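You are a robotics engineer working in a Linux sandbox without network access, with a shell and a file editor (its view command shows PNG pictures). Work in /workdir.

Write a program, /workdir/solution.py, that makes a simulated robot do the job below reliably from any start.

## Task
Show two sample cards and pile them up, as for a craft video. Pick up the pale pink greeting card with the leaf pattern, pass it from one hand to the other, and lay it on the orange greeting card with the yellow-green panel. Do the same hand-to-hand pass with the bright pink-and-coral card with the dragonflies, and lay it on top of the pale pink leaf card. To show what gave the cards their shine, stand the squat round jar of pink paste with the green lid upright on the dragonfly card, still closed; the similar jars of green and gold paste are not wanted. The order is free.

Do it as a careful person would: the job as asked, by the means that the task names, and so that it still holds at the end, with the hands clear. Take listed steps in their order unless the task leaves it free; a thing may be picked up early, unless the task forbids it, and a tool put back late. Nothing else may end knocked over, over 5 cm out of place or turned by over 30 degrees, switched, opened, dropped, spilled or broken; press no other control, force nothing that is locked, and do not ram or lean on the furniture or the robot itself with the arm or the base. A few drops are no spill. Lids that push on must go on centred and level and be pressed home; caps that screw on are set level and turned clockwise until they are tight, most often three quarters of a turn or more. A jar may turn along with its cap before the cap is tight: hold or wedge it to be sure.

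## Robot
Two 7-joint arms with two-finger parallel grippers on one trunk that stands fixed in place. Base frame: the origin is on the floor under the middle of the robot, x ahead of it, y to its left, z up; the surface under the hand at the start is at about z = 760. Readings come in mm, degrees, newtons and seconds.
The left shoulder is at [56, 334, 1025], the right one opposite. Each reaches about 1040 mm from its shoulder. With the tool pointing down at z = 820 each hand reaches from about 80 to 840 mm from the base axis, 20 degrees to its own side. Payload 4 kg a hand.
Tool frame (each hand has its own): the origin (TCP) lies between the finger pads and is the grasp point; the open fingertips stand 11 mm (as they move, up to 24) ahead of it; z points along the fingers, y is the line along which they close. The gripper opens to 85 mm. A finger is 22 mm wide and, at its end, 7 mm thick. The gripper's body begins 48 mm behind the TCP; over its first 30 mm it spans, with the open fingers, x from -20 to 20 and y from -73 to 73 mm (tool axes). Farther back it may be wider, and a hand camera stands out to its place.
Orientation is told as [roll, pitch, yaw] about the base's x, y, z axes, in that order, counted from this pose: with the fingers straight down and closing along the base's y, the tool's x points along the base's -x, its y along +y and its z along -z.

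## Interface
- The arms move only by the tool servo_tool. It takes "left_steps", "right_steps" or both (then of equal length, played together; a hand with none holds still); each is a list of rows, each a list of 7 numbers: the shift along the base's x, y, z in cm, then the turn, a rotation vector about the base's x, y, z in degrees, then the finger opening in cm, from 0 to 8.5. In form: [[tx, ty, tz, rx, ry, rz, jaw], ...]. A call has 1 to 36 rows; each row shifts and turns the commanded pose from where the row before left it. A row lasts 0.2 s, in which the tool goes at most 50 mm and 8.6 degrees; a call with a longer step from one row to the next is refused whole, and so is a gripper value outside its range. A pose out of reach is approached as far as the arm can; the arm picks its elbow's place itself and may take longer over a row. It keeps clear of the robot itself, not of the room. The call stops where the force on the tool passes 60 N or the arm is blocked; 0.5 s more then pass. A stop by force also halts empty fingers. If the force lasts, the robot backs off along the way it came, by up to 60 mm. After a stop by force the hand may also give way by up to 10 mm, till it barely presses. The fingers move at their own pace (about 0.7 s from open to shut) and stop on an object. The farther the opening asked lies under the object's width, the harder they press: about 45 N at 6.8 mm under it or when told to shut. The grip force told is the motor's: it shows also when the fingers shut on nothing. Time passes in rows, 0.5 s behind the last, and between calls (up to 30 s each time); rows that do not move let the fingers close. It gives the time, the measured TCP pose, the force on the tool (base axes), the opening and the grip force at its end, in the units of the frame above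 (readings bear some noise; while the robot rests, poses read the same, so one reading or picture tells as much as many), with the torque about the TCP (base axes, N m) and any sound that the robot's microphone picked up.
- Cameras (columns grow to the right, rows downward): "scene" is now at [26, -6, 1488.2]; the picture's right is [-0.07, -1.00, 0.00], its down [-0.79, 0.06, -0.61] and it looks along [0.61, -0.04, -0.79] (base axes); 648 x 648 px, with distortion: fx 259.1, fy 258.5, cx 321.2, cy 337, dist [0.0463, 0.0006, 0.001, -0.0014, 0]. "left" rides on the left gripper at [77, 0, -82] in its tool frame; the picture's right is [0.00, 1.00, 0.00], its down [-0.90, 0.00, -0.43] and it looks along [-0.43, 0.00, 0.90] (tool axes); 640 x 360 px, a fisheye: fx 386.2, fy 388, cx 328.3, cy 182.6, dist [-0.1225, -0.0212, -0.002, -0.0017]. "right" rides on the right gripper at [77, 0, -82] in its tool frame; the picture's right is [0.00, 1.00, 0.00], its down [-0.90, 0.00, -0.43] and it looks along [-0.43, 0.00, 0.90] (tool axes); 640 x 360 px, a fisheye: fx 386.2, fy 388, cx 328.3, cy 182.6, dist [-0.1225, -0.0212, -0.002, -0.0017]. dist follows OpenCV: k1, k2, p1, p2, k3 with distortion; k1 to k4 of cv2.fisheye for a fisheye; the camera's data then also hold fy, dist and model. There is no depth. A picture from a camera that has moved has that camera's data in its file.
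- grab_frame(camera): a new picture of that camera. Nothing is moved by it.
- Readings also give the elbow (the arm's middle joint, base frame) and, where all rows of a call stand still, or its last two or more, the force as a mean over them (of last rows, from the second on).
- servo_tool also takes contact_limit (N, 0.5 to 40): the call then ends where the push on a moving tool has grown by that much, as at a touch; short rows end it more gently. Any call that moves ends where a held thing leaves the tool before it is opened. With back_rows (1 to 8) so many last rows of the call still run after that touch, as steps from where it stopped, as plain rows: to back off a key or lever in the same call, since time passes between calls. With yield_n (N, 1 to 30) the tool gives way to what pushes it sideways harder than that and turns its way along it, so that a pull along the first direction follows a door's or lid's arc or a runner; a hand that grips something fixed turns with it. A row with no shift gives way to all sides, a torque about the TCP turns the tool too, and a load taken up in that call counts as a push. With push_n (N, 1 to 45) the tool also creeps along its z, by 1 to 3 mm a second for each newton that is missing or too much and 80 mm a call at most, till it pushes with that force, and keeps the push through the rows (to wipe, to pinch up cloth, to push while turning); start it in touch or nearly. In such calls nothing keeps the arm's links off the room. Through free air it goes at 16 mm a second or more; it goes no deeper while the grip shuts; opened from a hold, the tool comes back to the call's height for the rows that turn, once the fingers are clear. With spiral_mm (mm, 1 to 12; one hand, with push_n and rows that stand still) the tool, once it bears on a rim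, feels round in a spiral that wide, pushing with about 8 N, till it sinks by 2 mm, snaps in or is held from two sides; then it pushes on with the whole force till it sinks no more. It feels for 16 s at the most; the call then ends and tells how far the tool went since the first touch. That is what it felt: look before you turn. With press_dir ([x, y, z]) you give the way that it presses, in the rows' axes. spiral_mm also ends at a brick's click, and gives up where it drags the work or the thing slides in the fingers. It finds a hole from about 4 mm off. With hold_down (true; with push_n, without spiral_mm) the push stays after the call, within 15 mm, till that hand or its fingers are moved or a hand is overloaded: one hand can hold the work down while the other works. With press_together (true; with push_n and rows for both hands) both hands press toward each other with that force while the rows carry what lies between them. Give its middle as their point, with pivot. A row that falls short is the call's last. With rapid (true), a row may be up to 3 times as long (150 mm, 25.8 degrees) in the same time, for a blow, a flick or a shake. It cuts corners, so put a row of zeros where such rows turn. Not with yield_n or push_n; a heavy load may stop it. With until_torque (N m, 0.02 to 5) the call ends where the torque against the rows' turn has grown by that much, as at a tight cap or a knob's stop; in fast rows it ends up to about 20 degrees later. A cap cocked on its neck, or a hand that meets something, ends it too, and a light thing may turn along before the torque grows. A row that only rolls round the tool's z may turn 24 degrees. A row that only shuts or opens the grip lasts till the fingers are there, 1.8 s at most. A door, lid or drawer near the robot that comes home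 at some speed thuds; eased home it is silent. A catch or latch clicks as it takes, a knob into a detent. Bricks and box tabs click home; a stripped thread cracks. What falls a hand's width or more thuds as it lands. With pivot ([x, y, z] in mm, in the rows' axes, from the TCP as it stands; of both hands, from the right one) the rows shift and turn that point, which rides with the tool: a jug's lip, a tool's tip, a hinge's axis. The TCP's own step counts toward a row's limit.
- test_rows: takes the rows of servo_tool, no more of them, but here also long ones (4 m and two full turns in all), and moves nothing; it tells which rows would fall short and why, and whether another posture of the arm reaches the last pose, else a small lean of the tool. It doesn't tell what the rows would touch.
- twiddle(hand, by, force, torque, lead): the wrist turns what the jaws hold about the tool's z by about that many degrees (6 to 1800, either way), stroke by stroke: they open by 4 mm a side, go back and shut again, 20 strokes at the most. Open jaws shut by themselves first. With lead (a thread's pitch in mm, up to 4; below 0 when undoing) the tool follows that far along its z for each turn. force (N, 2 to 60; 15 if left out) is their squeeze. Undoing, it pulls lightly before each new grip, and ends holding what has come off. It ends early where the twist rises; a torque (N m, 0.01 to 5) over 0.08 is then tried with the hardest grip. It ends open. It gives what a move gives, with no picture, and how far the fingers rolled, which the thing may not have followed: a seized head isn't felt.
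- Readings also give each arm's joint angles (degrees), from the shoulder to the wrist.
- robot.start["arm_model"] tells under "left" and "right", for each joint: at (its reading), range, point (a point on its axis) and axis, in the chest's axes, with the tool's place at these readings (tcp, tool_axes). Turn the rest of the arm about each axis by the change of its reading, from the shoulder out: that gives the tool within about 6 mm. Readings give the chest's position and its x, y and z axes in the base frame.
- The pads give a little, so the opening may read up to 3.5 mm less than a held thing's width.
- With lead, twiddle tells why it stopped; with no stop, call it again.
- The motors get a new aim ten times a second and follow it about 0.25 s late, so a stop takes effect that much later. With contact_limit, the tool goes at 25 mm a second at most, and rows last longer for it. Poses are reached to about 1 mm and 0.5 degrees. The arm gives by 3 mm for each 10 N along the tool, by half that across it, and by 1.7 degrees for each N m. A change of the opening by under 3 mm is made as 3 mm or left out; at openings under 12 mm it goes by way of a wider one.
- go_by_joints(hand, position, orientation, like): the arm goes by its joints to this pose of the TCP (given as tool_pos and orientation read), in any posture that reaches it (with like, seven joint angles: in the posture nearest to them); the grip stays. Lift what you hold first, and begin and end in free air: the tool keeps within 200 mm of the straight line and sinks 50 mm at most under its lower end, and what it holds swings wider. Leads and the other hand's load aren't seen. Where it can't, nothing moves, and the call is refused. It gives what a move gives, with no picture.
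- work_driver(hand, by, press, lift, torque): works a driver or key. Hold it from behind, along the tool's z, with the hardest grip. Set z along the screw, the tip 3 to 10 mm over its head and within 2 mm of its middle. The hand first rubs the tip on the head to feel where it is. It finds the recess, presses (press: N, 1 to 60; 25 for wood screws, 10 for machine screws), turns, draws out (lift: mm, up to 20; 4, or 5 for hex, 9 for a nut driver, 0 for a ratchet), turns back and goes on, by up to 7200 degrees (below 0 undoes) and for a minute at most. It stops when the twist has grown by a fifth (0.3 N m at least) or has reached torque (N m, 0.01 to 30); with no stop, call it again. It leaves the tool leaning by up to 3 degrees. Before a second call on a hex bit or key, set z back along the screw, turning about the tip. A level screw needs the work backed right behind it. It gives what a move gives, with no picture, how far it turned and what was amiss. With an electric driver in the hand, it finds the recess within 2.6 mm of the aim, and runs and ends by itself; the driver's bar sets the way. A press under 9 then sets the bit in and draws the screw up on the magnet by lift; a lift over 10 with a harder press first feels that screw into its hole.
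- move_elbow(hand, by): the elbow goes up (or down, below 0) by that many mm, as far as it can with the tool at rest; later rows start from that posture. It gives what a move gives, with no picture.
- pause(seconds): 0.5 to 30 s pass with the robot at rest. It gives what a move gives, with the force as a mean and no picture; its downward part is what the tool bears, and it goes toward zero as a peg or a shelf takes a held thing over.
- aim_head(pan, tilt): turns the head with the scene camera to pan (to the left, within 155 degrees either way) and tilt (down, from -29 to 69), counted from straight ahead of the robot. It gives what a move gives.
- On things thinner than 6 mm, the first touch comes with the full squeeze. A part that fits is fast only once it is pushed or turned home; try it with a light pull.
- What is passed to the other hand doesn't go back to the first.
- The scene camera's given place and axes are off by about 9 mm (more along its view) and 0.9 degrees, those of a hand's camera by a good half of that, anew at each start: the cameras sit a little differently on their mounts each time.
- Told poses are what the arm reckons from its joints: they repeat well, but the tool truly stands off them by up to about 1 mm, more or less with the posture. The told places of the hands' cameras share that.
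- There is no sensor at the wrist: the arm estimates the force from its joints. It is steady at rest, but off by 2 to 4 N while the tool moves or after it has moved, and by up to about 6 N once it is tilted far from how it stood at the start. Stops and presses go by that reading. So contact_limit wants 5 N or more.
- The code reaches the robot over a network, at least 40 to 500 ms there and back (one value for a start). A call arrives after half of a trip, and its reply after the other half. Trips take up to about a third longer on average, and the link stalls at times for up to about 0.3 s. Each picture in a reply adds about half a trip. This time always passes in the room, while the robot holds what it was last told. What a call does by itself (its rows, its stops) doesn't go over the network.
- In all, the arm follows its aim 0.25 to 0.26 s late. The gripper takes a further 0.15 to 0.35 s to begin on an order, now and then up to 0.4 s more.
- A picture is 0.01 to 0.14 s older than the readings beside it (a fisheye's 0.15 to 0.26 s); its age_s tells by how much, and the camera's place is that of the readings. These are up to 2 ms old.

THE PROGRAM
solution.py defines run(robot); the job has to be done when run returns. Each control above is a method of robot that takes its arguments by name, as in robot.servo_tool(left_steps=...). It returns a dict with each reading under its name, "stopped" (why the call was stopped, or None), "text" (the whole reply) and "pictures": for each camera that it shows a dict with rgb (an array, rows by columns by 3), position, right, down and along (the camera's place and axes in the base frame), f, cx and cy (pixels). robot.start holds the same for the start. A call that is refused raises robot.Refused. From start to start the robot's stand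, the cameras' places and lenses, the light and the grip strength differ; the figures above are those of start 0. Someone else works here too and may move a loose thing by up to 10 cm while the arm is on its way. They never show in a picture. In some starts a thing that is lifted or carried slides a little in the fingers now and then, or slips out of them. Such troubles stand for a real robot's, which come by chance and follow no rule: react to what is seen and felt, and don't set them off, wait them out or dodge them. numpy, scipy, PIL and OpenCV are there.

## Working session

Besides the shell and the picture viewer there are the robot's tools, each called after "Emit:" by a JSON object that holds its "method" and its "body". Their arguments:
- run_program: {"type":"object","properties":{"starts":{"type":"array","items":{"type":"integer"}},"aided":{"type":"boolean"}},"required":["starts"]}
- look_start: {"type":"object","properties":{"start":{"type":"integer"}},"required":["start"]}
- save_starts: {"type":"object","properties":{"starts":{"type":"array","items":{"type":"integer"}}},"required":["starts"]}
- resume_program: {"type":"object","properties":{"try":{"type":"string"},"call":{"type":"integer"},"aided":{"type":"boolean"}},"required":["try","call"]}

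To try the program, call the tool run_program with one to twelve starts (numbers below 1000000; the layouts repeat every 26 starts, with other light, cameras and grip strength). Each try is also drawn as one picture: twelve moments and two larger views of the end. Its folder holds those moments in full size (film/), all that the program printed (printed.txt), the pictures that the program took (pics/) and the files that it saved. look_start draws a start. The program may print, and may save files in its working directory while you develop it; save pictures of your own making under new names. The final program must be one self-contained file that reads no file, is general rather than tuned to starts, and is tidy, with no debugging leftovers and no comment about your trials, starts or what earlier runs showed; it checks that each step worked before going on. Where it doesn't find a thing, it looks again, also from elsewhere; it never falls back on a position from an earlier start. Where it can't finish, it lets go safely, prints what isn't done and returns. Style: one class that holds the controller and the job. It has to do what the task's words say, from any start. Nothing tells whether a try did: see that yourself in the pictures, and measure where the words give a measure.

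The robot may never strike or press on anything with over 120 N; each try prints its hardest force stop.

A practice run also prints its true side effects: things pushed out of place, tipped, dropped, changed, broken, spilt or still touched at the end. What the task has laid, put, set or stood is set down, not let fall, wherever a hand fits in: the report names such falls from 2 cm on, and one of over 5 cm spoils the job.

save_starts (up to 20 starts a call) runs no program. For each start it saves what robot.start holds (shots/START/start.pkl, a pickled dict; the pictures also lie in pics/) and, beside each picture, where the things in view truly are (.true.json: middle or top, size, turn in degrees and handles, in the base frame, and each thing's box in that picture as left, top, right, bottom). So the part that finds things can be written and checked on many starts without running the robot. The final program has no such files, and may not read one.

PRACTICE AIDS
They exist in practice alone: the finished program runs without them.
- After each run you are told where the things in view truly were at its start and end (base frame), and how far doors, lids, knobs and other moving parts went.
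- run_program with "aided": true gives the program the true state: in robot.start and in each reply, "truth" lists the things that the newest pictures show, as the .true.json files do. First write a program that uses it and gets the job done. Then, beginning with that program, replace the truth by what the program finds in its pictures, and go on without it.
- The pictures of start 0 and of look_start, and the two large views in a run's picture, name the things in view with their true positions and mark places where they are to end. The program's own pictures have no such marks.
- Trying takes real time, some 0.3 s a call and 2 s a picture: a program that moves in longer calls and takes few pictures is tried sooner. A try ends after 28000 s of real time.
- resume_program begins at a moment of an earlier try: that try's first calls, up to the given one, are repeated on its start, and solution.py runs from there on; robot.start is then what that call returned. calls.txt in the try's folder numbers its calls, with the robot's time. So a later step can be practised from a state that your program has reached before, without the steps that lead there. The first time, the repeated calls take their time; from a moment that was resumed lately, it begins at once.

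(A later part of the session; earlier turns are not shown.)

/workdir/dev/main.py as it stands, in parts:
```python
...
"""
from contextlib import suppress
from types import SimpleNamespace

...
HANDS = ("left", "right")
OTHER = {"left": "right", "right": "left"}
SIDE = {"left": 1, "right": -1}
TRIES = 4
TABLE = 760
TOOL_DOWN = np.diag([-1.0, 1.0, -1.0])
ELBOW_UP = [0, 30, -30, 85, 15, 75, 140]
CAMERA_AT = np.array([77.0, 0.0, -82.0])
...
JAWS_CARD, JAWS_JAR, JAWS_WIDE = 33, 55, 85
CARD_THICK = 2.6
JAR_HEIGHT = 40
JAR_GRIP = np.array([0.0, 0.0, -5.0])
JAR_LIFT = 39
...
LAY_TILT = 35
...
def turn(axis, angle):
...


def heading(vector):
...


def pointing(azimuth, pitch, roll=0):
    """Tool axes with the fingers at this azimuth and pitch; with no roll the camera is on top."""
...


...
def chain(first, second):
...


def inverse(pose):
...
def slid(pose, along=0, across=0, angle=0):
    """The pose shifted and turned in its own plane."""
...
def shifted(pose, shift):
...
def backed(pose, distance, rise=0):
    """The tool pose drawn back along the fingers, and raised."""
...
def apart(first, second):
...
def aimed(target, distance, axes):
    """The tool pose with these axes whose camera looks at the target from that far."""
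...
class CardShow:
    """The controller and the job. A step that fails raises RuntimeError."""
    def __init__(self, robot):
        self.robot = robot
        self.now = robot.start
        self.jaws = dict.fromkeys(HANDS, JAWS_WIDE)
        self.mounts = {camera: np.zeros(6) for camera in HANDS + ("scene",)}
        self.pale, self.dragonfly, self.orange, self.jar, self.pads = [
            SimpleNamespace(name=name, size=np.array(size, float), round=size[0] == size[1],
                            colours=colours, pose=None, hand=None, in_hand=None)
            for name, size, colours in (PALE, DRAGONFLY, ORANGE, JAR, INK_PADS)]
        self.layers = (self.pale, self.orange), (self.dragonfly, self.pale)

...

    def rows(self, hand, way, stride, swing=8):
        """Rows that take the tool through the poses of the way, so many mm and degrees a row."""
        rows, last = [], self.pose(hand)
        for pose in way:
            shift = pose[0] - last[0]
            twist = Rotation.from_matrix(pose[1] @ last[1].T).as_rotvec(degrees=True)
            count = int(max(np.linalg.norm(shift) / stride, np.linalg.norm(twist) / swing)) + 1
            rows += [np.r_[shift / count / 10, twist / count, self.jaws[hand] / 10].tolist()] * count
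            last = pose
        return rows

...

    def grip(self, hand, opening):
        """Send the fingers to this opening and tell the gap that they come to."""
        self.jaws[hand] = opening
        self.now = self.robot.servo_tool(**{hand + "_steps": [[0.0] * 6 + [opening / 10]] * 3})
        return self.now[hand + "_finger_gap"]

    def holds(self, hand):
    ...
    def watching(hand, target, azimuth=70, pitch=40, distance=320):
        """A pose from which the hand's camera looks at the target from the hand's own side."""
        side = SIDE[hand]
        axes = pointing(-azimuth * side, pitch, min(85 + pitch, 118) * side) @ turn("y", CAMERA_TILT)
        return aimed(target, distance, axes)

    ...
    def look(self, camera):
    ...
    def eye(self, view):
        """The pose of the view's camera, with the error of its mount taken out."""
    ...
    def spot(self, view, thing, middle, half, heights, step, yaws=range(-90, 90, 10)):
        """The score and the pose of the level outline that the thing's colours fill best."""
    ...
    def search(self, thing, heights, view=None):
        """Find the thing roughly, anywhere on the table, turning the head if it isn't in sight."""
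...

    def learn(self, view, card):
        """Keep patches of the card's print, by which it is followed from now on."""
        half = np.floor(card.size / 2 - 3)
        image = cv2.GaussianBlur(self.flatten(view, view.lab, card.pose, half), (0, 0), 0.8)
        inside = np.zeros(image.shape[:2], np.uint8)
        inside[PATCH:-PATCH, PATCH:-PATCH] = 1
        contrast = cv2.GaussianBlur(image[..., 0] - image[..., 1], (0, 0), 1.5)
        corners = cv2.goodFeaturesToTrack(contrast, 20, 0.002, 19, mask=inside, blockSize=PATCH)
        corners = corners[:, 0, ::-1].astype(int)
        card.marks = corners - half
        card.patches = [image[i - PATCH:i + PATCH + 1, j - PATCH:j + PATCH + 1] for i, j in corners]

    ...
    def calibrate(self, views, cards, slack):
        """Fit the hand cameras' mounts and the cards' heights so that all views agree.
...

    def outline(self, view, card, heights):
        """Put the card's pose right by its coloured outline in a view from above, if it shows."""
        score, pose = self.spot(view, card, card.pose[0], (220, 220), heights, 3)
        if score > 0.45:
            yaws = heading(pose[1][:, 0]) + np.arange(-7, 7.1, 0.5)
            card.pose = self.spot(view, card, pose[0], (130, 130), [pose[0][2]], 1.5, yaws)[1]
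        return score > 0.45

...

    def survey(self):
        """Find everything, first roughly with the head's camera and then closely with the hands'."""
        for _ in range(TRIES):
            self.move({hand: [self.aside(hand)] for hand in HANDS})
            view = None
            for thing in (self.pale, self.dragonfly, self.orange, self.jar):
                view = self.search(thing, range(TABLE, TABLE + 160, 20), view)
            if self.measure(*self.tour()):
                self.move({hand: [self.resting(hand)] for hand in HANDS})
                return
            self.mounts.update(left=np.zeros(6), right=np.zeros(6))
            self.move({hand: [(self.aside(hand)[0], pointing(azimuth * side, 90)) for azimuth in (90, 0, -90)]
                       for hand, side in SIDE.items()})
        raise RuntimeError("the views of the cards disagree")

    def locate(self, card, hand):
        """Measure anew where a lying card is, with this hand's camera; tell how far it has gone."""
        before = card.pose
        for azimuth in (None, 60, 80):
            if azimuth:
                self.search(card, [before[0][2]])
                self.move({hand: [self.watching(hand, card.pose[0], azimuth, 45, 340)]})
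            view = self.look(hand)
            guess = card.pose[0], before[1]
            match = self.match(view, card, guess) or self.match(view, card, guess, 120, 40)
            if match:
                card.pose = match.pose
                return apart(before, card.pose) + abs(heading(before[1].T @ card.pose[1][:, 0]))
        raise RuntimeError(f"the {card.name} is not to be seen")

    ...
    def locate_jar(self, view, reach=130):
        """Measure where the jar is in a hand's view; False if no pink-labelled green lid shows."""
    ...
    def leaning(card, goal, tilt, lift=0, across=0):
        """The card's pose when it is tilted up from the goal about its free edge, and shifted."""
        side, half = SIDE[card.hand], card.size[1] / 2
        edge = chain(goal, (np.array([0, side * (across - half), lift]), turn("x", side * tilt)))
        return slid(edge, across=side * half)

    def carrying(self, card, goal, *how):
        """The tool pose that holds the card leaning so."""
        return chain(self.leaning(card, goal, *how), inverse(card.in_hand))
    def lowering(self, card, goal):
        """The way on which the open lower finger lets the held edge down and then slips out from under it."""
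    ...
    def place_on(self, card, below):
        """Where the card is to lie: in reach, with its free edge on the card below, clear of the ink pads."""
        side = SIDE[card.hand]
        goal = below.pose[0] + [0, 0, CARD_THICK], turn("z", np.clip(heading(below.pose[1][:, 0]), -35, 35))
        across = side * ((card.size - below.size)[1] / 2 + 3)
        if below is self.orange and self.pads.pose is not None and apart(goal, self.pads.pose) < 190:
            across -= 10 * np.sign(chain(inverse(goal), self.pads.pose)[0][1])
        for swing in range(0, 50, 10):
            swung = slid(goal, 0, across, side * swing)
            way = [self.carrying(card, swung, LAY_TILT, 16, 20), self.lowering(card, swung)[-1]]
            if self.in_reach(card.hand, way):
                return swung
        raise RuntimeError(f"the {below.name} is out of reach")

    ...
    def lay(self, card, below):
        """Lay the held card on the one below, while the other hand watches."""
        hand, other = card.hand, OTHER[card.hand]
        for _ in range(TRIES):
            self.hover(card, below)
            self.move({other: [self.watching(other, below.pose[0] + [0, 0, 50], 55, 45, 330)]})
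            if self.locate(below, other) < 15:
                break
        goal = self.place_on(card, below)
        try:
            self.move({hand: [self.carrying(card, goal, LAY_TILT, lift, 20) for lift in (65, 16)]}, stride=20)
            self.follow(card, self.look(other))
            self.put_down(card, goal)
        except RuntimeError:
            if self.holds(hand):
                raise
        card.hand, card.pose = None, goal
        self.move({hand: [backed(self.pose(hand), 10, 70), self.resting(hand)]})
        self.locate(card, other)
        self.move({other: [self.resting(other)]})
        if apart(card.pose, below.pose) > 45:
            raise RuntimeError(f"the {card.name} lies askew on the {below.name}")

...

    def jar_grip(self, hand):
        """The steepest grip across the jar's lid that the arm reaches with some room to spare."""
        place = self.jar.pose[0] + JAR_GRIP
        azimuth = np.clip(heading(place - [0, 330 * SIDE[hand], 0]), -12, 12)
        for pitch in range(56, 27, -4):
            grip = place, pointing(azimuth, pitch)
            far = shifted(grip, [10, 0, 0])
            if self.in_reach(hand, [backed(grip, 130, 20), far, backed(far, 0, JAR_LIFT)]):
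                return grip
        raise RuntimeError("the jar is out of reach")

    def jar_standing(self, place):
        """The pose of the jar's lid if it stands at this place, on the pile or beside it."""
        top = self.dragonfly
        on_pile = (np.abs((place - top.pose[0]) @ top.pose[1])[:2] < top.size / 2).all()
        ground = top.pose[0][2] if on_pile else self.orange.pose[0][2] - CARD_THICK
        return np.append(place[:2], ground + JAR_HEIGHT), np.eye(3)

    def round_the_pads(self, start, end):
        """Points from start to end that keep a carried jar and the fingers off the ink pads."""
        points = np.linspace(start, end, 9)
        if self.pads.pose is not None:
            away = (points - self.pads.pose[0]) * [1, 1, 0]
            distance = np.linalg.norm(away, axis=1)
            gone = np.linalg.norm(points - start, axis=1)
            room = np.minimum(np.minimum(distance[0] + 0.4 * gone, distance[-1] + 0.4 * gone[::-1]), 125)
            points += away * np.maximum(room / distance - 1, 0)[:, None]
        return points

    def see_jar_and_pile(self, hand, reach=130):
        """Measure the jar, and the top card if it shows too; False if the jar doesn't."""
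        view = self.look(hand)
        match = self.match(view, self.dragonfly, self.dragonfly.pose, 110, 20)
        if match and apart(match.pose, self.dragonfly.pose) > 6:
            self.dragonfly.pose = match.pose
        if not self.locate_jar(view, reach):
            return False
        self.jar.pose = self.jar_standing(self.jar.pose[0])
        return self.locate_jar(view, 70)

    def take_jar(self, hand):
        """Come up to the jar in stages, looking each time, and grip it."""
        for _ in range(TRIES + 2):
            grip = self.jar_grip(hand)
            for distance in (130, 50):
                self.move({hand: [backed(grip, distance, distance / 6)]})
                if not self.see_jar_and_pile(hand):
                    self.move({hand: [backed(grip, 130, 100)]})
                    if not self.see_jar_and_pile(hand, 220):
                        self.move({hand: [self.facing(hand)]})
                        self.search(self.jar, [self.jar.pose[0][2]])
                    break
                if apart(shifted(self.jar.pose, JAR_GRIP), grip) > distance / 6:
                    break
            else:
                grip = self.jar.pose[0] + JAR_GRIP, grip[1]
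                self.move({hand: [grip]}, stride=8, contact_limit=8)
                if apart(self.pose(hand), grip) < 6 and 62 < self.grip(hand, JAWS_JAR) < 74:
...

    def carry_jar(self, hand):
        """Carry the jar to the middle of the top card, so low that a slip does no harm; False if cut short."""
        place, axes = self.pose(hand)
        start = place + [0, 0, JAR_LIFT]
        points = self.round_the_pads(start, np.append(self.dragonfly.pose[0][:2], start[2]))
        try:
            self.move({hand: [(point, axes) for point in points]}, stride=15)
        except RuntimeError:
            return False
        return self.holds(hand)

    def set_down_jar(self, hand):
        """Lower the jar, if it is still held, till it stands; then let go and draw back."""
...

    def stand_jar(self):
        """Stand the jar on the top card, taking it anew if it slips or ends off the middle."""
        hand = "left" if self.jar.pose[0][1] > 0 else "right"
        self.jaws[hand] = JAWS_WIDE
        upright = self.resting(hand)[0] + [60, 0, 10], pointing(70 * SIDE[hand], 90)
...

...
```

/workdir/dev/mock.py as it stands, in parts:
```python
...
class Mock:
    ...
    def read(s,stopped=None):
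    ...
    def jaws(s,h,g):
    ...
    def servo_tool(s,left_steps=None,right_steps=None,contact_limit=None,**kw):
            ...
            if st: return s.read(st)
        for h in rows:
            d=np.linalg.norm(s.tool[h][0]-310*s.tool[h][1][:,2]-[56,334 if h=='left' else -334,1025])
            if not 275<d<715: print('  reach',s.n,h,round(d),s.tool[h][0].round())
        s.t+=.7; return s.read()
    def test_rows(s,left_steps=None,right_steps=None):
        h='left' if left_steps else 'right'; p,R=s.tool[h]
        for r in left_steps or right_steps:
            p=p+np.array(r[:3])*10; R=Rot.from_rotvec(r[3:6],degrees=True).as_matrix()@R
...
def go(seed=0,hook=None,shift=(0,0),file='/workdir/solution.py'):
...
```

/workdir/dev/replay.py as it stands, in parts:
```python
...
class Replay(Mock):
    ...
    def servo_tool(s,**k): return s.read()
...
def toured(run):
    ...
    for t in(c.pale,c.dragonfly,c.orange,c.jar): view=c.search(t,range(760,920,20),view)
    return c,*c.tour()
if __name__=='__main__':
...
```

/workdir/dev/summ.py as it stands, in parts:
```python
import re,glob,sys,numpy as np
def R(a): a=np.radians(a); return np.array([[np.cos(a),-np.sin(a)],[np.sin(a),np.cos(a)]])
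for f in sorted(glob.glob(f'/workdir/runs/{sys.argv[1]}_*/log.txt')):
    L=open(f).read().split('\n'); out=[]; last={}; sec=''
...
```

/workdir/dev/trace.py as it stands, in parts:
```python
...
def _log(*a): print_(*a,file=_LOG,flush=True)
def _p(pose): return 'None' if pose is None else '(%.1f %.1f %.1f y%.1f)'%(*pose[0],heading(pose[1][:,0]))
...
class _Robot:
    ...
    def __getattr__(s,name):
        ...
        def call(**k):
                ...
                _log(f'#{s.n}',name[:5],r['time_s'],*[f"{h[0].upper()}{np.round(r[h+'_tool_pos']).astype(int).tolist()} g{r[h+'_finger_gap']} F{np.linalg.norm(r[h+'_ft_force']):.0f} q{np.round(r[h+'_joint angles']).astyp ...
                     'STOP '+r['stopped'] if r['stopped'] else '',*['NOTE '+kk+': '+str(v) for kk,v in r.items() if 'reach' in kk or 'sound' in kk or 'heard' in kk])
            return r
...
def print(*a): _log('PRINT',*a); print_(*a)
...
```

View /workdir/tmp/m.png

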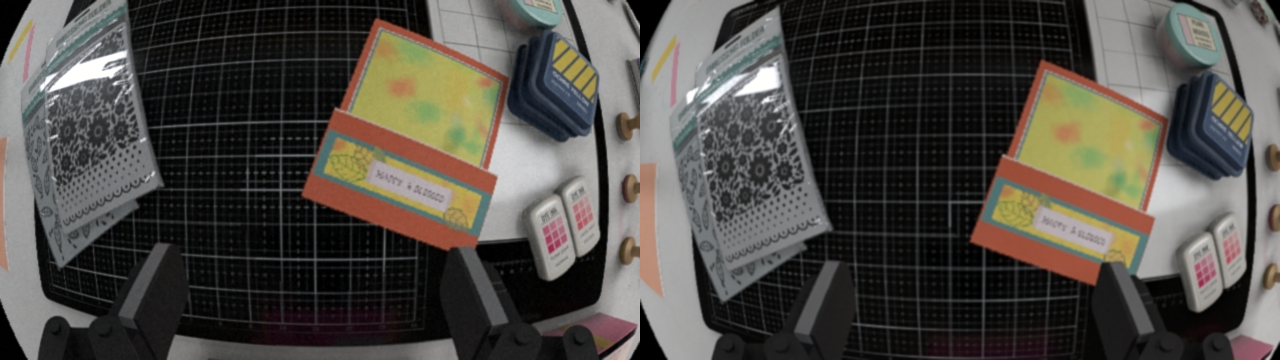

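```bash
cd /workdir; cp dev/main.py dev/main_v2.py; python3 - <<'E'
s=open('dev/main.py').read()
def sub(a,b,new):
    global s
    i=s.index(a); j=s.index(b,i) if b else len(s)
    s=s[:i]+new+s[j:]
def rep(a,new):
    global s
    assert s.count(a)==1,(a,s.count(a)); s=s.replace(a,new)

rep("from contextlib import suppress\n","import re\nfrom contextlib import suppress\n")
rep("ELBOW_UP =","SHOULDER = np.array([56.0, 334.0, 1025.0])\nELBOW_UP =")
sub('    def rows(self, hand, way','    def grip(self, hand','''    def legs(self, hand, way, stride, swing=8):
        """For each pose of the way, the rows that lead to it, so many mm and degrees a row."""
        legs, last = [], self.pose(hand)
        for pose in way:
            shift = pose[0] - last[0]
            twist = Rotation.from_matrix(pose[1] @ last[1].T).as_rotvec(degrees=True)
            count = int(max(np.linalg.norm(shift) / stride, np.linalg.norm(twist) / swing)) + 1
            legs.append([np.r_[shift / count / 10, twist / count, self.jaws[hand] / 10].tolist()] * count)
            last = pose
        return legs

    def play(self, rows, limits):
        """Play the hands' rows together; if one of them is out of reach, end there and tell its number."""
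        count = max(map(len, rows.values())) + 1
        for hand, own in rows.items():
            own += [[0.0] * 6 + [self.jaws[hand] / 10]] * (count - len(own))
        for first in range(0, count, 36):
            steps = {hand + "_steps": own[first:first + 36] for hand, own in rows.items()}
            self.now = self.robot.servo_tool(**steps, **limits)
            if self.now["stopped"] and not limits:
                raise RuntimeError(self.now["stopped"])
            if self.now["stopped"]:
                break
            short = re.search(r"out of reach\\D*(\\d+)", self.now["text"])
            if short:
                return first + int(short.group(1))
        return None

    def move(self, ways, stride=40, **limits):
        """Move one hand or both through the poses of their ways, as near to each as the arm comes.

        Only a move with a limit may be stopped.
        """
        legs = {hand: self.legs(hand, way, stride) for hand, way in ways.items()}
        short = self.play({hand: sum(own, []) for hand, own in legs.items()}, limits)
        if short and not limits:
            for hand, way in ways.items():
                done = np.searchsorted(np.cumsum([len(leg) for leg in legs[hand]]), short)
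                for pose in way[done:]:
                    self.play({hand: self.legs(hand, [pose], stride)[0]}, limits)

    def in_reach(self, hand, way):
        rows = sum(self.legs(hand, way, 1000, 180), [])
        return "every row is in reach" in self.robot.test_rows(**{hand + "_steps": rows})["text"]

''')
rep("min(85 + pitch, 118) * side","(100 + pitch) * side")
rep("below.pose[0] + [0, 0, 50], 55, 45, 330)","below.pose[0] + [0, 0, 50], 55, 38, 330)")
rep("azimuth, 45, 340)]})","azimuth, 38, 340)]})")
rep("colours=colours, pose=None, hand=None, in_hand=None)","colours=colours, pose=None, views=None, hand=None, in_hand=None)")

sub('    def outline(self','    def survey(self):','''    def outline(self, card, heights):
        """Put the card's pose right by its coloured outline in its view from above, if it shows."""
        score, pose = self.spot(card.views[0], card, card.pose[0], (220, 220), heights, 3)
        if score > 0.45:
            yaws = heading(pose[1][:, 0]) + np.arange(-7, 7.1, 0.5)
            card.pose = self.spot(card.views[0], card, pose[0], (130, 130), [pose[0][2]], 1.5, yaws)[1]
        return score > 0.45

    def tour(self):
        """Look at the things from all round with both hands, which also winds the wrists for the job.

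        Returns all the views. Each thing keeps the two that show it from above, the nearer one first.
        """
        views, stands = [], [self.pale, self.dragonfly]
        for things, azimuth, lean, aside in ((stands, 180, 0, 0), (stands, 90, 25, 0), (stands, 0, 15, 0),
                                             ([self.orange], 0, 30, -60), ([self.jar], 0, 40, 0),
                                             (stands, -90, 0, 0)):
            middle = np.mean([thing.pose[0] for thing in things], axis=0) + [0, aside, 0]
            self.move({hand: [aimed(middle + [0, 132 * side, 0], 290, pointing(-azimuth * side, 90 - lean))]
                       for hand, side in SIDE.items()})
            views += [self.look(hand) for hand in HANDS]
            for thing in things if azimuth in (180, 0) else []:
                thing.views = sorted(views[-2:], key=lambda view: apart(view.told, thing.pose))
                if thing is not self.jar:
                    self.outline(thing, range(TABLE, TABLE + 150, 10))
        self.move({hand: [self.watching(hand, middle + [30, 86 * side, 0], 75, 35)]
                   for hand, side in SIDE.items()})
        return views + [self.look(hand) for hand in HANDS]

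    def measure(self, views):
        """Learn the cards' prints, calibrate the cameras and measure each thing; False if the views disagree."""
        cards = [self.pale, self.dragonfly, self.orange]
        for slack in (5, 2.5):
            for card in cards:
                self.learn(card)
            heights, disagreement = self.calibrate(views, cards, slack)
            if not all(self.outline(card, [z]) for card, z in zip(cards, heights)):
                return False
        for card in cards:
            self.learn(card)
        self.jar.pose = self.jar_standing(self.jar.pose[0])
        any(self.locate_jar(view, 180) for view in self.jar.views)
        mat = self.orange.pose[0] - [0, 0, CARD_THICK]
        spots = [self.spot(view, self.pads, mat, (250, 250), [mat[2] + 35], 3) for view in self.jar.views]
        places = [pose[0] for score, pose in spots if score > 0.25]
        self.pads.pose = (np.mean(places, axis=0), np.eye(3)) if places else None
        return disagreement < 2.5

''')
rep("self.measure(*self.tour())","self.measure(self.tour())")
rep('''    def learn(self, view, card):''','''    def learn(self, card):''')
rep('''        half = np.floor(card.size / 2 - 3)
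''','''        view, half = card.views[0], np.floor(card.size / 2 - 3)
''')

rep('''        """The card's pose when it is tilted up from the goal about its free edge, and shifted."""
        side, half = SIDE[card.hand], card.size[1] / 2
''','''        """The card's pose when it is tilted up from the goal about its free edge, and shifted.

        While the card is steep that edge stays a little inside, so as to rest on the card below.
        """
        side, half = SIDE[card.hand], card.size[1] / 2
        across += max(tilt - 12, 0) / 4
''')
sub('''        """Where the card is to lie''','''        for swing in range(0, 50''','''        """Where the card is to lie: on the one below, in reach, and with room beside the ink pads."""
        goal = below.pose[0] + [0, 0, CARD_THICK], turn("z", np.clip(heading(below.pose[1][:, 0]), -35, 35))
        if below is self.orange and self.pads.pose is not None and apart(goal, self.pads.pose) < 190:
            goal = slid(goal, across=-13 * np.sign(chain(inverse(goal), self.pads.pose)[0][1]))
''')
rep("swung = slid(goal, 0, across, side * swing)","swung = slid(goal, angle=SIDE[card.hand] * swing)")

sub('    def jar_grip(self','    def see_jar_and_pile(','''    def jar_standing(self, place):
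        """The pose of the jar's lid if it stands at this place, on the pile or beside it."""
        top = self.dragonfly
        on_pile = (np.abs((place - top.pose[0]) @ top.pose[1])[:2] < top.size / 2).all()
        ground = top.pose[0][2] if on_pile else self.orange.pose[0][2] - CARD_THICK
        return np.append(place[:2], ground + JAR_HEIGHT), np.eye(3)

    def jar_path(self, place):
        """Points from above this grip to above the top card, round the ink pads and so low that a slip does no harm."""
        start = np.append(place[:2], self.orange.pose[0][2] - CARD_THICK + JAR_HEIGHT + JAR_LIFT) + JAR_GRIP
        points = np.linspace(start, np.append(self.dragonfly.pose[0][:2], start[2]), 9)
        if self.pads.pose is not None:
            away = (points - self.pads.pose[0]) * [1, 1, 0]
            distance = np.linalg.norm(away, axis=1)
            gone = np.linalg.norm(points - start, axis=1)
            room = np.minimum(np.minimum(distance[0] + 0.4 * gone, distance[-1] + 0.4 * gone[::-1]), 125)
            points += away * np.maximum(room / distance - 1, 0)[:, None]
        return points

    def jar_grip(self, hand):
        """The steepest grip across the jar's lid with which the arm has reach to spare all the way."""
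        place = self.jar.pose[0] + JAR_GRIP
        azimuth = np.clip(heading(place - SHOULDER * [1, SIDE[hand], 1]), -12, 12)
        for pitch in range(56, 27, -4):
            axes = pointing(azimuth, pitch)
            way = [(point + [6, 0, 0], axes) for point in [place, *self.jar_path(place)]]
            if self.in_reach(hand, [backed((place, axes), 130, 20)] + way):
                return place, axes
        raise RuntimeError("the jar is out of reach")

''')
sub('    def carry_jar(','    def set_down_jar(','''    def carry_jar(self, hand):
        """Carry the jar to the middle of the top card; False if it slips out or is stopped on the way."""
        place, axes = self.pose(hand)
        try:
            self.move({hand: [(point, axes) for point in self.jar_path(place)]}, stride=15)
        except RuntimeError:
            return False
        return self.holds(hand)

''')
rep('''        hand = "left" if self.jar.pose[0][1] > 0 else "right"
''','''        path = self.jar_path(self.jar.pose[0])
        hand = min(HANDS, key=lambda hand: np.linalg.norm(path - SHOULDER * [1, SIDE[hand], 1], axis=1).max())
''')
rep('''        for _ in range(TRIES):
            self.take_jar(hand)''','''        for _ in range(TRIES + 2):
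            self.take_jar(hand)''')
open('dev/main.py','w').write(s)

m=open('dev/mock.py').read()
m=m.replace("            s.t+=.2\n","""            s.t+=.2
            for h in rows:
                v=s.tool[h][0]-310*s.tool[h][1][:,2]-[56,334 if h=='left' else -334,1025]; d=np.linalg.norm(v)
                if d>737:
                    s.tool[h][0]=s.tool[h][0]-v/d*(d-735); print('  short',s.n,h,i+1,round(d))
                    return dict(s.read(),text=f'{h} hand out of reach, approached as far as the arm can: row {i+1} (row')
""")
open('dev/mock.py','w').write(m)
r=open('dev/replay.py').read()
open('dev/replay.py','w').write(r.replace("return c,*c.tour()","return c,c.tour()"))
t=open('dev/trace.py').read()
t=t.replace("""*['NOTE '+kk+': '+str(v) for kk,v in r.items() if 'reach' in kk or 'sound' in kk or 'heard' in kk])""","""*['NOTE '+x for x in r['text'].split('\\n') if 'reach' in x or 'sound' in x or 'heard' in x])""")
open('dev/trace.py','w').write(t)
E
cat dev/main.py dev/trace.py > solution.py; cd dev; python3 -c "
import mock
for sh in((50,50),(0,-50),(110,70)): print(sh); mock.go(1,None,sh)"; grep CRASH -A12 ../tmp/mock/log.txt; awk 'length>115{print FILENAME": "FNR": "length}' main.py
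```

```text
(50, 50)
Done: both cards are passed and piled up, and the jar stands on top.
END {'P': ([778.0, 120.0, 771.0], -20), 'D': ([781.0, 125.0, 773.0], -20), 'O': ([777.0, 112.0, 768.0], -21), 'J': ([781.0, 125.0, 813.0], 2)} dict_keys([]) 57 131
(0, -50)
Done: both cards are passed and piled up, and the jar stands on top.
END {'P': ([728.0, 20.0, 771.0], -20), 'D': ([731.0, 25.0, 773.0], -20), 'O': ([727.0, 12.0, 768.0], -21), 'J': ([731.0, 26.0, 813.0], 2)} dict_keys([]) 57 130
(110, 70)
  reach 21 right 730 [762. -11. 975.]
  reach 22 left 722 [825. 210. 851.]
  reach 26 left 721 [830. 223. 811.]
  reach 40 left 732 [765. 284. 978.]
  reach 51 left 719 [966.  11. 800.]
  reach 52 left 719 [966.  11. 800.]
Done: both cards are passed and piled up, and the jar stands on top.
END {'P': ([838.0, 140.0, 771.0], -20), 'D': ([841.0, 145.0, 773.0], -20), 'O': ([837.0, 132.0, 768.0], -21), 'J': ([841.0, 146.0, 813.0], 2)} dict_keys([]) 57 133
main.py: 635: 120
```

Emit:
{"method": "run_program", "body": {"starts": [6,0,54,7], "aided": true}}

```text
start 6: the program ran to its end; ended at 173 s after 92 calls; force stops 0; side effects: none; picture: runs/017_start6/film.png
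truly, at the start (base frame, mm): pale pink greeting card middle [500.0, -50.0, 857.0], turned -90.0 degrees; orange greeting card middle [777.0, 112.0, 767.0], turned -111.0 degrees; dragonfly greeting card middle [533.0, 182.0, 847.0], turned -90.0 degrees; pink mousse jar middle [907.0, -9.0, 784.0], turned -88.0 degrees; pale pink greeting card front middle [500.0, -50.0, 859.0], turned to -0.0 degrees (shut 0.0, open 178.0); dragonfly greeting card front middle [533.0, 182.0, 849.0], turned to -0.0 degrees (shut 0.0, open 178.0); gift box middle [530.0, -50.0, 808.0], turned -90.0 degrees; yellow blending tool middle [660.0, -155.0, 796.0], turned -90.0 degrees; wooden card rack middle [530.0, 200.0, 803.0], turned -90.0 degrees; wooden stamp middle [635.0, -255.0, 772.0], turned -82.0 degrees; pink blending tool middle [730.0, -155.0, 796.0], turned -90.0 degrees; wooden stamp middle [700.0, -240.0, 772.0], turned -96.0 degrees; coral dye pad lid middle [706.0, -44.0, 778.0], turned -66.0 degrees; coral dye ink pad middle [706.0, -44.0, 773.0], turned -66.0 degrees; pink dye pad lid middle [689.0, -7.0, 778.0], turned -66.0 degrees; pink dye ink pad middle [689.0, -7.0, 773.0], turned -66.0 degrees
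truly, at the end (base frame, mm): pale pink greeting card middle [782.0, 124.0, 769.0], turned -106.0 degrees; orange greeting card middle [777.0, 112.0, 767.0], turned -111.0 degrees; dragonfly greeting card middle [780.0, 113.0, 772.0], turned -107.0 degrees; pink mousse jar middle [782.0, 112.0, 792.0], turned -89.0 degrees; wooden stamp middle [635.0, -255.0, 772.0], turned -82.0 degrees; wooden card rack middle [530.0, 200.0, 803.0], turned -90.0 degrees; pink mousse lid middle [783.0, 112.0, 808.0], turned -89.0 degrees; orange card flap middle [735.0, 125.0, 768.0], turned to -0.0 degrees (shut 0.0, open 178.0); yellow blending tool middle [660.0, -155.0, 796.0], turned -90.0 degrees; wooden stamp middle [700.0, -240.0, 772.0], turned -96.0 degrees; pale pink greeting card front middle [782.0, 124.0, 771.0], turned to -0.0 degrees (shut 0.0, open 178.0); dragonfly greeting card front middle [781.0, 113.0, 773.0], turned to -0.0 degrees (shut 0.0, open 178.0); glass craft mat middle [795.0, 197.0, 763.0], turned -90.0 degrees; cream card panel middle [695.0, -385.0, 760.0], turned -87.0 degrees; gift box middle [530.0, -50.0, 809.0], turned -90.0 degrees; pink blending tool middle [730.0, -155.0, 796.0], turned -90.0 degrees
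truly, parts that move: pale pink greeting card front turns from 0 (shut) to 178 (open) degrees: -0 at the start, -0 to -0 on the way, -0 at the end; dragonfly greeting card front turns from 0 (shut) to 178 (open) degrees: -0 at the start, -0 to -0 on the way, -0 at the end; leaf folder flap turns from 0 (shut) to 178 (open) degrees: -0 at the start, -0 to -0 on the way, -0 at the end; orange card flap turns from 0 (shut) to 178 (open) degrees: -0 at the start, -0 to -0 on the way, -0 at the end; punch lever turns from 0 (shut) to 15 (open) degrees: -0 at the start, -0 to -0 on the way, -0 at the end; flower folder flap turns from 0 (shut) to 178 (open) degrees: -0 at the start, -0 to -0 on the way, -0 at the end
Done: both cards are passed and piled up, and the jar stands on top.

start 0: the program ran to its end; ended at 170 s after 92 calls; force stops 0; side effects: none; picture: runs/017_start0/film.png
truly, at the start (base frame, mm): pale pink greeting card middle [500.0, -50.0, 857.0], turned -90.0 degrees; orange greeting card middle [777.0, 112.0, 767.0], turned -111.0 degrees; dragonfly greeting card middle [533.0, 182.0, 847.0], turned -90.0 degrees; pale pink greeting card front middle [500.0, -50.0, 859.0], turned to -0.0 degrees (shut 0.0, open 178.0); gift box middle [530.0, -50.0, 808.0], turned -90.0 degrees; dragonfly greeting card front middle [533.0, 182.0, 849.0], turned to -0.0 degrees (shut 0.0, open 178.0); yellow blending tool middle [660.0, -155.0, 796.0], turned -90.0 degrees; wooden card rack middle [530.0, 200.0, 803.0], turned -90.0 degrees; wooden stamp middle [635.0, -255.0, 772.0], turned -82.0 degrees; coral dye pad lid middle [706.0, -44.0, 778.0], turned -66.0 degrees; pink blending tool middle [730.0, -155.0, 796.0], turned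 -90.0 degrees; pink dye pad lid middle [689.0, -7.0, 778.0], turned -66.0 degrees; coral dye ink pad middle [706.0, -44.0, 773.0], turned -66.0 degrees; pink dye ink pad middle [689.0, -7.0, 773.0], turned -66.0 degrees; wooden stamp middle [700.0, -240.0, 772.0], turned -96.0 degrees; white blending tool middle [800.0, -152.0, 796.0], turned -90.0 degrees
truly, at the end (base frame, mm): pale pink greeting card middle [784.0, 125.0, 769.0], turned -108.0 degrees; orange greeting card middle [777.0, 112.0, 767.0], turned -111.0 degrees; dragonfly greeting card middle [785.0, 116.0, 772.0], turned -108.0 degrees; pink mousse jar middle [783.0, 117.0, 792.0], turned -88.0 degrees; wooden stamp middle [635.0, -255.0, 772.0], turned -82.0 degrees; wooden card rack middle [530.0, 200.0, 803.0], turned -90.0 degrees; pink mousse lid middle [783.0, 117.0, 808.0], turned -88.0 degrees; orange card flap middle [735.0, 125.0, 768.0], turned to -0.0 degrees (shut 0.0, open 178.0); yellow blending tool middle [660.0, -155.0, 796.0], turned -90.0 degrees; wooden stamp middle [700.0, -240.0, 772.0], turned -96.0 degrees; pale pink greeting card front middle [784.0, 125.0, 771.0], turned to -0.0 degrees (shut 0.0, open 178.0); dragonfly greeting card front middle [785.0, 116.0, 773.0], turned to -0.0 degrees (shut 0.0, open 178.0); glass craft mat middle [795.0, 197.0, 763.0], turned -90.0 degrees; cream card panel middle [695.0, -385.0, 760.0], turned -87.0 degrees; gift box middle [530.0, -50.0, 809.0], turned -90.0 degrees; pink blending tool middle [730.0, -155.0, 796.0], turned -90.0 degrees
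truly, parts that move: pale pink greeting card front turns from 0 (shut) to 178 (open) degrees: -0 at the start, -0 to -0 on the way, -0 at the end; dragonfly greeting card front turns from 0 (shut) to 178 (open) degrees: -0 at the start, -0 to -0 on the way, -0 at the end; leaf folder flap turns from 0 (shut) to 178 (open) degrees: -0 at the start, -0 to -0 on the way, -0 at the end; white card blank front turns from 0 (shut) to 178 (open) degrees: 2.4 at the start, 2.4 to 2.4 on the way, 2.4 at the end; orange card flap turns from 0 (shut) to 178 (open) degrees: -0 at the start, -0 to -0 on the way, -0 at the end; punch lever turns from 0 (shut) to 15 (open) degrees: -0 at the start, -0 to -0 on the way, -0 at the end; flower folder flap turns from 0 (shut) to 178 (open) degrees: -0 at the start, -0 to -0 on the way, -0 at the end
Done: both cards are passed and piled up, and the jar stands on top.

start 54: the program ran to its end; ended at 170 s after 92 calls; force stops 0; side effects: none; picture: runs/017_start54/film.png
truly, at the start (base frame, mm): pale pink greeting card middle [450.0, -100.0, 857.0], turned -90.0 degrees; orange greeting card middle [727.0, 62.0, 767.0], turned -111.0 degrees; dragonfly greeting card middle [483.0, 132.0, 847.0], turned -90.0 degrees; pink mousse jar middle [857.0, -59.0, 784.0], turned -88.0 degrees; dragonfly greeting card front middle [483.0, 132.0, 849.0], turned to -0.0 degrees (shut 0.0, open 178.0); pale pink greeting card front middle [450.0, -100.0, 859.0], turned to -0.0 degrees (shut 0.0, open 178.0); wooden card rack middle [480.0, 150.0, 803.0], turned -90.0 degrees; yellow blending tool middle [610.0, -205.0, 796.0], turned -90.0 degrees; gift box middle [480.0, -100.0, 808.0], turned -90.0 degrees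; wooden stamp middle [585.0, -305.0, 772.0], turned -82.0 degrees; pink blending tool middle [680.0, -205.0, 796.0], turned -90.0 degrees; wooden stamp middle [650.0, -290.0, 772.0], turned -96.0 degrees; coral dye pad lid middle [656.0, -94.0, 778.0], turned -66.0 degrees; coral dye ink pad middle [656.0, -94.0, 773.0], turned -66.0 degrees; pink dye pad lid middle [639.0, -57.0, 778.0], turned -66.0 degrees; pink dye ink pad middle [639.0, -57.0, 773.0], turned -66.0 degrees
truly, at the end (base frame, mm): pale pink greeting card middle [733.0, 73.0, 769.0], turned -109.0 degrees; orange greeting card middle [727.0, 62.0, 767.0], turned -111.0 degrees; dragonfly greeting card middle [731.0, 62.0, 772.0], turned -109.0 degrees; pink mousse jar middle [726.0, 66.0, 792.0], turned -88.0 degrees; pink blending tool middle [680.0, -205.0, 796.0], turned -90.0 degrees; yellow blending tool middle [610.0, -205.0, 796.0], turned -90.0 degrees; white blending tool middle [750.0, -202.0, 796.0], turned -90.0 degrees; coral dye pad lid middle [656.0, -94.0, 778.0], turned -66.0 degrees; wooden stamp middle [650.0, -290.0, 772.0], turned -96.0 degrees; wooden card rack middle [480.0, 150.0, 803.0], turned -90.0 degrees; coral dye ink pad middle [656.0, -94.0, 773.0], turned -66.0 degrees; yellow pigment pad lid middle [769.0, -68.0, 815.0], turned -119.0 degrees; wooden stamp middle [585.0, -305.0, 772.0], turned -82.0 degrees; punch lever middle [799.0, -290.0, 807.0], turned to -0.0 degrees (shut 0.0, open 15.0); yellow pigment ink pad middle [769.0, -68.0, 809.0], turned -119.0 degrees; pink dye pad lid middle [639.0, -57.0, 778.0], turned -66.0 degrees
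truly, parts that move: dragonfly greeting card front turns from 0 (shut) to 178 (open) degrees: -0 at the start, -0 to -0 on the way, -0 at the end; pale pink greeting card front turns from 0 (shut) to 178 (open) degrees: -0 at the start, -0 to -0 on the way, -0 at the end; leaf folder flap turns from 0 (shut) to 178 (open) degrees: -0 at the start, -0 to -0 on the way, -0 at the end; flower folder flap turns from 0 (shut) to 178 (open) degrees: -0 at the start, -0 to -0 on the way, -0 at the end; orange card flap turns from 0 (shut) to 178 (open) degrees: -0 at the start, -0 to -0 on the way, -0 at the end; punch lever turns from 0 (shut) to 15 (open) degrees: -0 at the start, -0 to -0 on the way, -0 at the end
Done: both cards are passed and piled up, and the jar stands on top.

start 7: the program ran to its end; ended at 160 s after 91 calls; force stops 0; side effects: none; picture: runs/017_start7/film.png
truly, at the start (base frame, mm): pale pink greeting card middle [450.0, -150.0, 857.0], turned -90.0 degrees; orange greeting card middle [727.0, 12.0, 767.0], turned -111.0 degrees; dragonfly greeting card middle [483.0, 82.0, 847.0], turned -90.0 degrees; pink mousse jar middle [857.0, -109.0, 784.0], turned -88.0 degrees; dragonfly greeting card front middle [483.0, 82.0, 849.0], turned to -0.0 degrees (shut 0.0, open 178.0); pale pink greeting card front middle [450.0, -150.0, 859.0], turned to -0.0 degrees (shut 0.0, open 178.0); wooden card rack middle [480.0, 100.0, 803.0], turned -90.0 degrees; gift box middle [480.0, -150.0, 808.0], turned -90.0 degrees; yellow blending tool middle [610.0, -255.0, 796.0], turned -90.0 degrees; wooden stamp middle [585.0, -355.0, 772.0], turned -82.0 degrees; wooden stamp middle [650.0, -340.0, 772.0], turned -96.0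 degrees; pink blending tool middle [680.0, -255.0, 796.0], turned -90.0 degrees; coral dye pad lid middle [656.0, -144.0, 778.0], turned -66.0 degrees; orange card flap middle [685.0, 25.0, 768.0], turned to -0.0 degrees (shut 0.0, open 178.0); leaf folder flap middle [707.0, 339.0, 769.0], turned to -0.0 degrees (shut 0.0, open 178.0); coral dye ink pad middle [656.0, -144.0, 773.0], turned -66.0 degrees
truly, at the end (base frame, mm): pale pink greeting card middle [735.0, 27.0, 769.0], turned -110.0 degrees; orange greeting card middle [727.0, 12.0, 767.0], turned -111.0 degrees; dragonfly greeting card middle [734.0, 15.0, 772.0], turned -110.0 degrees; pink mousse jar middle [733.0, 16.0, 792.0], turned -88.0 degrees; pink blending tool middle [680.0, -255.0, 796.0], turned -90.0 degrees; yellow blending tool middle [610.0, -255.0, 796.0], turned -90.0 degrees; coral dye pad lid middle [656.0, -144.0, 778.0], turned -66.0 degrees; yellow pigment pad lid middle [769.0, -118.0, 815.0], turned -119.0 degrees; white blending tool middle [750.0, -252.0, 796.0], turned -90.0 degrees; pink dye pad lid middle [639.0, -107.0, 778.0], turned -66.0 degrees; yellow pigment ink pad middle [769.0, -118.0, 809.0], turned -119.0 degrees; pink dye ink pad middle [639.0, -107.0, 773.0], turned -66.0 degrees; red pigment pad lid middle [770.0, -116.0, 797.0], turned -114.0 degrees; red pigment ink pad middle [770.0, -116.0, 791.0], turned -114.0 degrees; green pigment pad lid middle [768.0, -113.0, 779.0], turned -112.0 degrees; wooden stamp middle [650.0, -340.0, 772.0], turned -96.0 degrees
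truly, parts that move: dragonfly greeting card front turns from 0 (shut) to 178 (open) degrees: -0 at the start, -0 to -0 on the way, -0 at the end; pale pink greeting card front turns from 0 (shut) to 178 (open) degrees: -0 at the start, -0 to -0 on the way, -0 at the end; orange card flap turns from 0 (shut) to 178 (open) degrees: -0 at the start, -0 to -0 on the way, -0 at the end; leaf folder flap turns from 0 (shut) to 178 (open) degrees: -0 at the start, -0 to -0 on the way, -0 at the end; punch lever turns from 0 (shut) to 15 (open) degrees: -0 at the start, -0 to -0 on the way, -0 at the end; flower folder flap turns from 0 (shut) to 178 (open) degrees: -0 at the start, -0 to -0 on the way, -0 at the end
Done: both cards are passed and piled up, and the jar stands on top.
```

```bash
cd /workdir; python3 dev/summ.py 017 | cut -c1-220; for f in runs/017_*/log.txt; do grep -m2 "spot ink" $f | awk '{printf "%s %s %s | ",$4,$5,$6}'; grep -m1 "== take_jar" $f; done; sed -n '/== stand_jar/,$p' runs/017_start0/log.txt | grep -v "match \|pic \|spot" | sed 's/; the commanded.*//' | cut -c1-130
```

```text
017_start0 rms 0.74 F 5 marg [130, 44, 105, 12, 64, 20, 5] P[2,15,-18] D[6,7,-18] J[4,7,2] | p:-1,3,0,0n16 p:-2,-1,-2,0n14 p:2,-2,0,1n19 d:-1,0,0,0n11 p:2,0,0,1n19 d:2,1,-1,0n9 d:0,-7,0,0n12
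      #79 test left hand would fall short: row 2, 3, 4 (row 2: joint 4 at its end (1 is at the shoulder); short by 20.0 mm and 0.0 degrees; another posture of the ar
017_start54 rms 0.91 F 5 marg [130, 50, 105, 7, 62, 19, 13] P[2,12,-19] D[4,1,-19] J[-2,3,2] | p:-2,4,0,1n14 p:3,-5,-3,0n16 p:1,-3,0,1n20 d:1,4,0,2n9 p:-5,4,0,2n20 d:-6,-1,2,-2n14 d:-2,-11,0,0n12
017_start6 rms 0.59 F 5 marg [134, 46, 131, 11, 62, 13, 1] P[0,13,-16] D[2,2,-17] J[5,2,1] | p:-1,2,0,0n15 p:-3,-4,-3,-2n14 p:0,-1,0,2n19 d:0,1,0,1n10 p:0,0,0,2n19 d:0,0,0,-1n10 d:-1,-11,0,0n11
      #79 test left hand would fall short: row 2, 3, 4 (row 2: joint 4 at its end (1 is at the shoulder); short by 25.0 mm and 0.0 degrees; another posture of the ar
017_start7 rms 0.55 F 4 marg [125, 50, 90, 10, 60, 18, 10] P[2,17,-20] D[5,5,-20] J[4,6,2] | p:-1,2,0,0n14 p:1,-2,-1,0n14 p:1,-1,0,1n18 d:0,2,0,1n10 p:-1,1,0,2n17 d:-3,0,1,-1n9 d:-2,-12,0,0n9
0.25 (825.5 -26.7 | 0.38 (820.2 -16.3 | == take_jar left
0.25 (773.4 -75.6 | 0.44 (769.8 -65.0 | == take_jar right
0.35 (826.4 -28.1 | 0.39 (820.3 -15.5 | == take_jar left
0.14 (771.7 -105.1 | 0.41 (769.3 -116.2 | == take_jar right
== stand_jar
#78 servo 144.1 L[652,200,1000] g84.7 F1 q[0,31,-22,80,17,52,-15] 
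== take_jar left
#79 test left hand would fall short: row 2, 3, 4 (row 2: joint 4 at its end (1 is at the shoulder); short by 20.0 mm and 0.0 degre
#80 test every row is in reach
#81 servo 146.8 L[828,10,924] g84.7 F1 q[22,56,-10,52,28,38,-30] 
#83 servo 149.1 L[877,1,848] g84.7 F2 q[22,69,-11,37,27,39,-26] 
#85 servo 153.0 L[909,-10,800] g84.7 F1 q[23,82,-12,15,25,46,-20] 
#86 servo 154.9 L[909,-9,801] g68.8 F1 q[23,82,-12,16,25,46,-20] 
== carry_jar left
#87 servo 160.1 L[786,116,838] g68.8 F3 q[15,52,-4,79,30,13,-32] 
== set_down_jar left
#88 servo 163.2 L[786,116,809] g68.8 F2 q[17,54,-2,80,29,9,-33] STOP stopped in row 12 (left hand): the force on the tool changed 
#89 servo 164.9 L[785,116,810] g85.1 F1 q[17,54,-2,80,29,9,-33] 
#90 servo 167.6 L[708,134,990] g85.1 F2 q[11,31,-11,89,25,25,-26] 
#92 servo 169.8 L[650,200,1000] g85.1 F1 q[1,30,-19,80,15,52,-14] 
PRINT Done: both cards are passed and piled up, and the jar stands on top.
```

```bash
cd /workdir; grep -E ",-?17[0-9]\]" runs/017_start6/log.txt runs/017_start0/log.txt | cut -c1-170; python3 - <<'E'
s=open('dev/main.py').read()
def rep(a,new):
    global s
    assert s.count(a)==1,(a,s.count(a)); s=s.replace(a,new)
rep('''        spots = [self.spot(view, self.pads, mat, (250, 250), [mat[2] + 35], 3) for view in self.jar.views]
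        places = [pose[0] for score, pose in spots if score > 0.25]
        self.pads.pose = (np.mean(places, axis=0), np.eye(3)) if places else None
''','''        spots = [self.spot(view, self.pads, mat, (250, 250), [mat[2] + 35], 3) for view in self.jar.views]
        score, pose = max(spots, key=lambda spot: spot[0])
        self.pads.pose = pose if score > 0.25 else None
''')
open('dev/main.py','w').write(s)
open('dev/dbg_lay.py','w').write('''
def _put(self,card,goal):
    hand=card.hand; o=OTHER[hand]; way=self.lowering(card,goal); _log('goal',_p(goal),'in_hand',card.in_hand[0].round(1))
    self.move({hand:[self.carrying(card,goal,LAY_TILT,2)]},stride=8); self.look(o)
    self.grip(hand,JAWS_CARD); card.hand=None; self.look(o)
    n=len(way)//2
    self.move({hand:way[:n]},stride=10); self.look(o)
    self.move({hand:way[n:-1]},stride=10); self.look(o)
    for t in (.33,.67,1):
        self.move({hand:[(way[-2][0]*(1-t)+way[-1][0]*t,way[-1][1])]},stride=5); self.look(o)
CardShow.put_down=_put
CardShow.stand_jar=lambda s:None
''')
E
cat dev/main.py dev/trace.py dev/dbg_lay.py > solution.py
```

```text
runs/017_start6/log.txt:#1 servo 1.9 L[480,340,1040] g85.2 F1 q[-20,18,-26,88,8,76,174] R[480,-340,1040] g85.2 F1 q[-32,21,-44,88,15,77,167] 
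runs/017_start0/log.txt:#1 servo 2.2 L[480,341,1040] g85.1 F1 q[-45,31,-70,87,29,82,154] R[480,-340,1040] g85.1 F1 q[-27,20,-36,88,12,76,170] 
```

Emit:
{"method": "run_program", "body": {"starts": [7], "aided": true}}

```text
start 7: the program ran to its end; ended at 132 s after 97 calls; force stops 0; side effects: none; picture: runs/018_start7/film.png
truly, at the start (base frame, mm): pale pink greeting card middle [450.0, -150.0, 857.0], turned -90.0 degrees; orange greeting card middle [727.0, 12.0, 767.0], turned -111.0 degrees; dragonfly greeting card middle [483.0, 82.0, 847.0], turned -90.0 degrees; pink mousse jar middle [857.0, -109.0, 784.0], turned -88.0 degrees; dragonfly greeting card front middle [483.0, 82.0, 849.0], turned to -0.0 degrees (shut 0.0, open 178.0); pale pink greeting card front middle [450.0, -150.0, 859.0], turned to -0.0 degrees (shut 0.0, open 178.0); wooden card rack middle [480.0, 100.0, 803.0], turned -90.0 degrees; gift box middle [480.0, -150.0, 808.0], turned -90.0 degrees; yellow blending tool middle [610.0, -255.0, 796.0], turned -90.0 degrees; wooden stamp middle [585.0, -355.0, 772.0], turned -82.0 degrees; wooden stamp middle [650.0, -340.0, 772.0], turned -96.0 degrees; pink blending tool middle [680.0, -255.0, 796.0], turned -90.0 degrees; coral dye pad lid middle [656.0, -144.0, 778.0], turned -66.0 degrees; orange card flap middle [685.0, 25.0, 768.0], turned to -0.0 degrees (shut 0.0, open 178.0); leaf folder flap middle [707.0, 339.0, 769.0], turned to -0.0 degrees (shut 0.0, open 178.0); coral dye ink pad middle [656.0, -144.0, 773.0], turned -66.0 degrees
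truly, at the end (base frame, mm): pale pink greeting card middle [736.0, 25.0, 769.0], turned -109.0 degrees; orange greeting card middle [727.0, 12.0, 767.0], turned -111.0 degrees; dragonfly greeting card middle [734.0, 12.0, 772.0], turned -109.0 degrees; pink mousse jar middle [857.0, -109.0, 784.0], turned -88.0 degrees; yellow blending tool middle [610.0, -255.0, 796.0], turned -90.0 degrees; wooden stamp middle [585.0, -355.0, 772.0], turned -82.0 degrees; gift box middle [480.0, -150.0, 809.0], turned -90.0 degrees; pink blending tool middle [680.0, -255.0, 796.0], turned -90.0 degrees; wooden stamp middle [650.0, -340.0, 772.0], turned -96.0 degrees; coral dye pad lid middle [656.0, -144.0, 778.0], turned -66.0 degrees; wooden card rack middle [480.0, 100.0, 803.0], turned -90.0 degrees; coral dye ink pad middle [656.0, -144.0, 773.0], turned -66.0 degrees; leaf folder flap middle [707.0, 339.0, 769.0], turned to -0.0 degrees (shut 0.0, open 178.0); leaf embossing folder middle [707.0, 339.0, 767.0], turned -59.0 degrees; pink dye pad lid middle [639.0, -107.0, 778.0], turned -66.0 degrees; white blending tool middle [750.0, -252.0, 796.0], turned -90.0 degrees
truly, parts that move: dragonfly greeting card front turns from 0 (shut) to 178 (open) degrees: -0 at the start, -0 to -0 on the way, -0 at the end; pale pink greeting card front turns from 0 (shut) to 178 (open) degrees: -0 at the start, -0 to -0 on the way, -0 at the end; orange card flap turns from 0 (shut) to 178 (open) degrees: -0 at the start, -0 to -0 on the way, -0 at the end; leaf folder flap turns from 0 (shut) to 178 (open) degrees: -0 at the start, -0 to -0 on the way, -0 at the end; punch lever turns from 0 (shut) to 15 (open) degrees: -0 at the start, -0 to -0 on the way, -0 at the end; flower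 folder flap turns from 0 (shut) to 178 (open) degrees: -0 at the start, -0 to -0 on the way, -0 at the end
Done: both cards are passed and piled up, and the jar stands on top.
```

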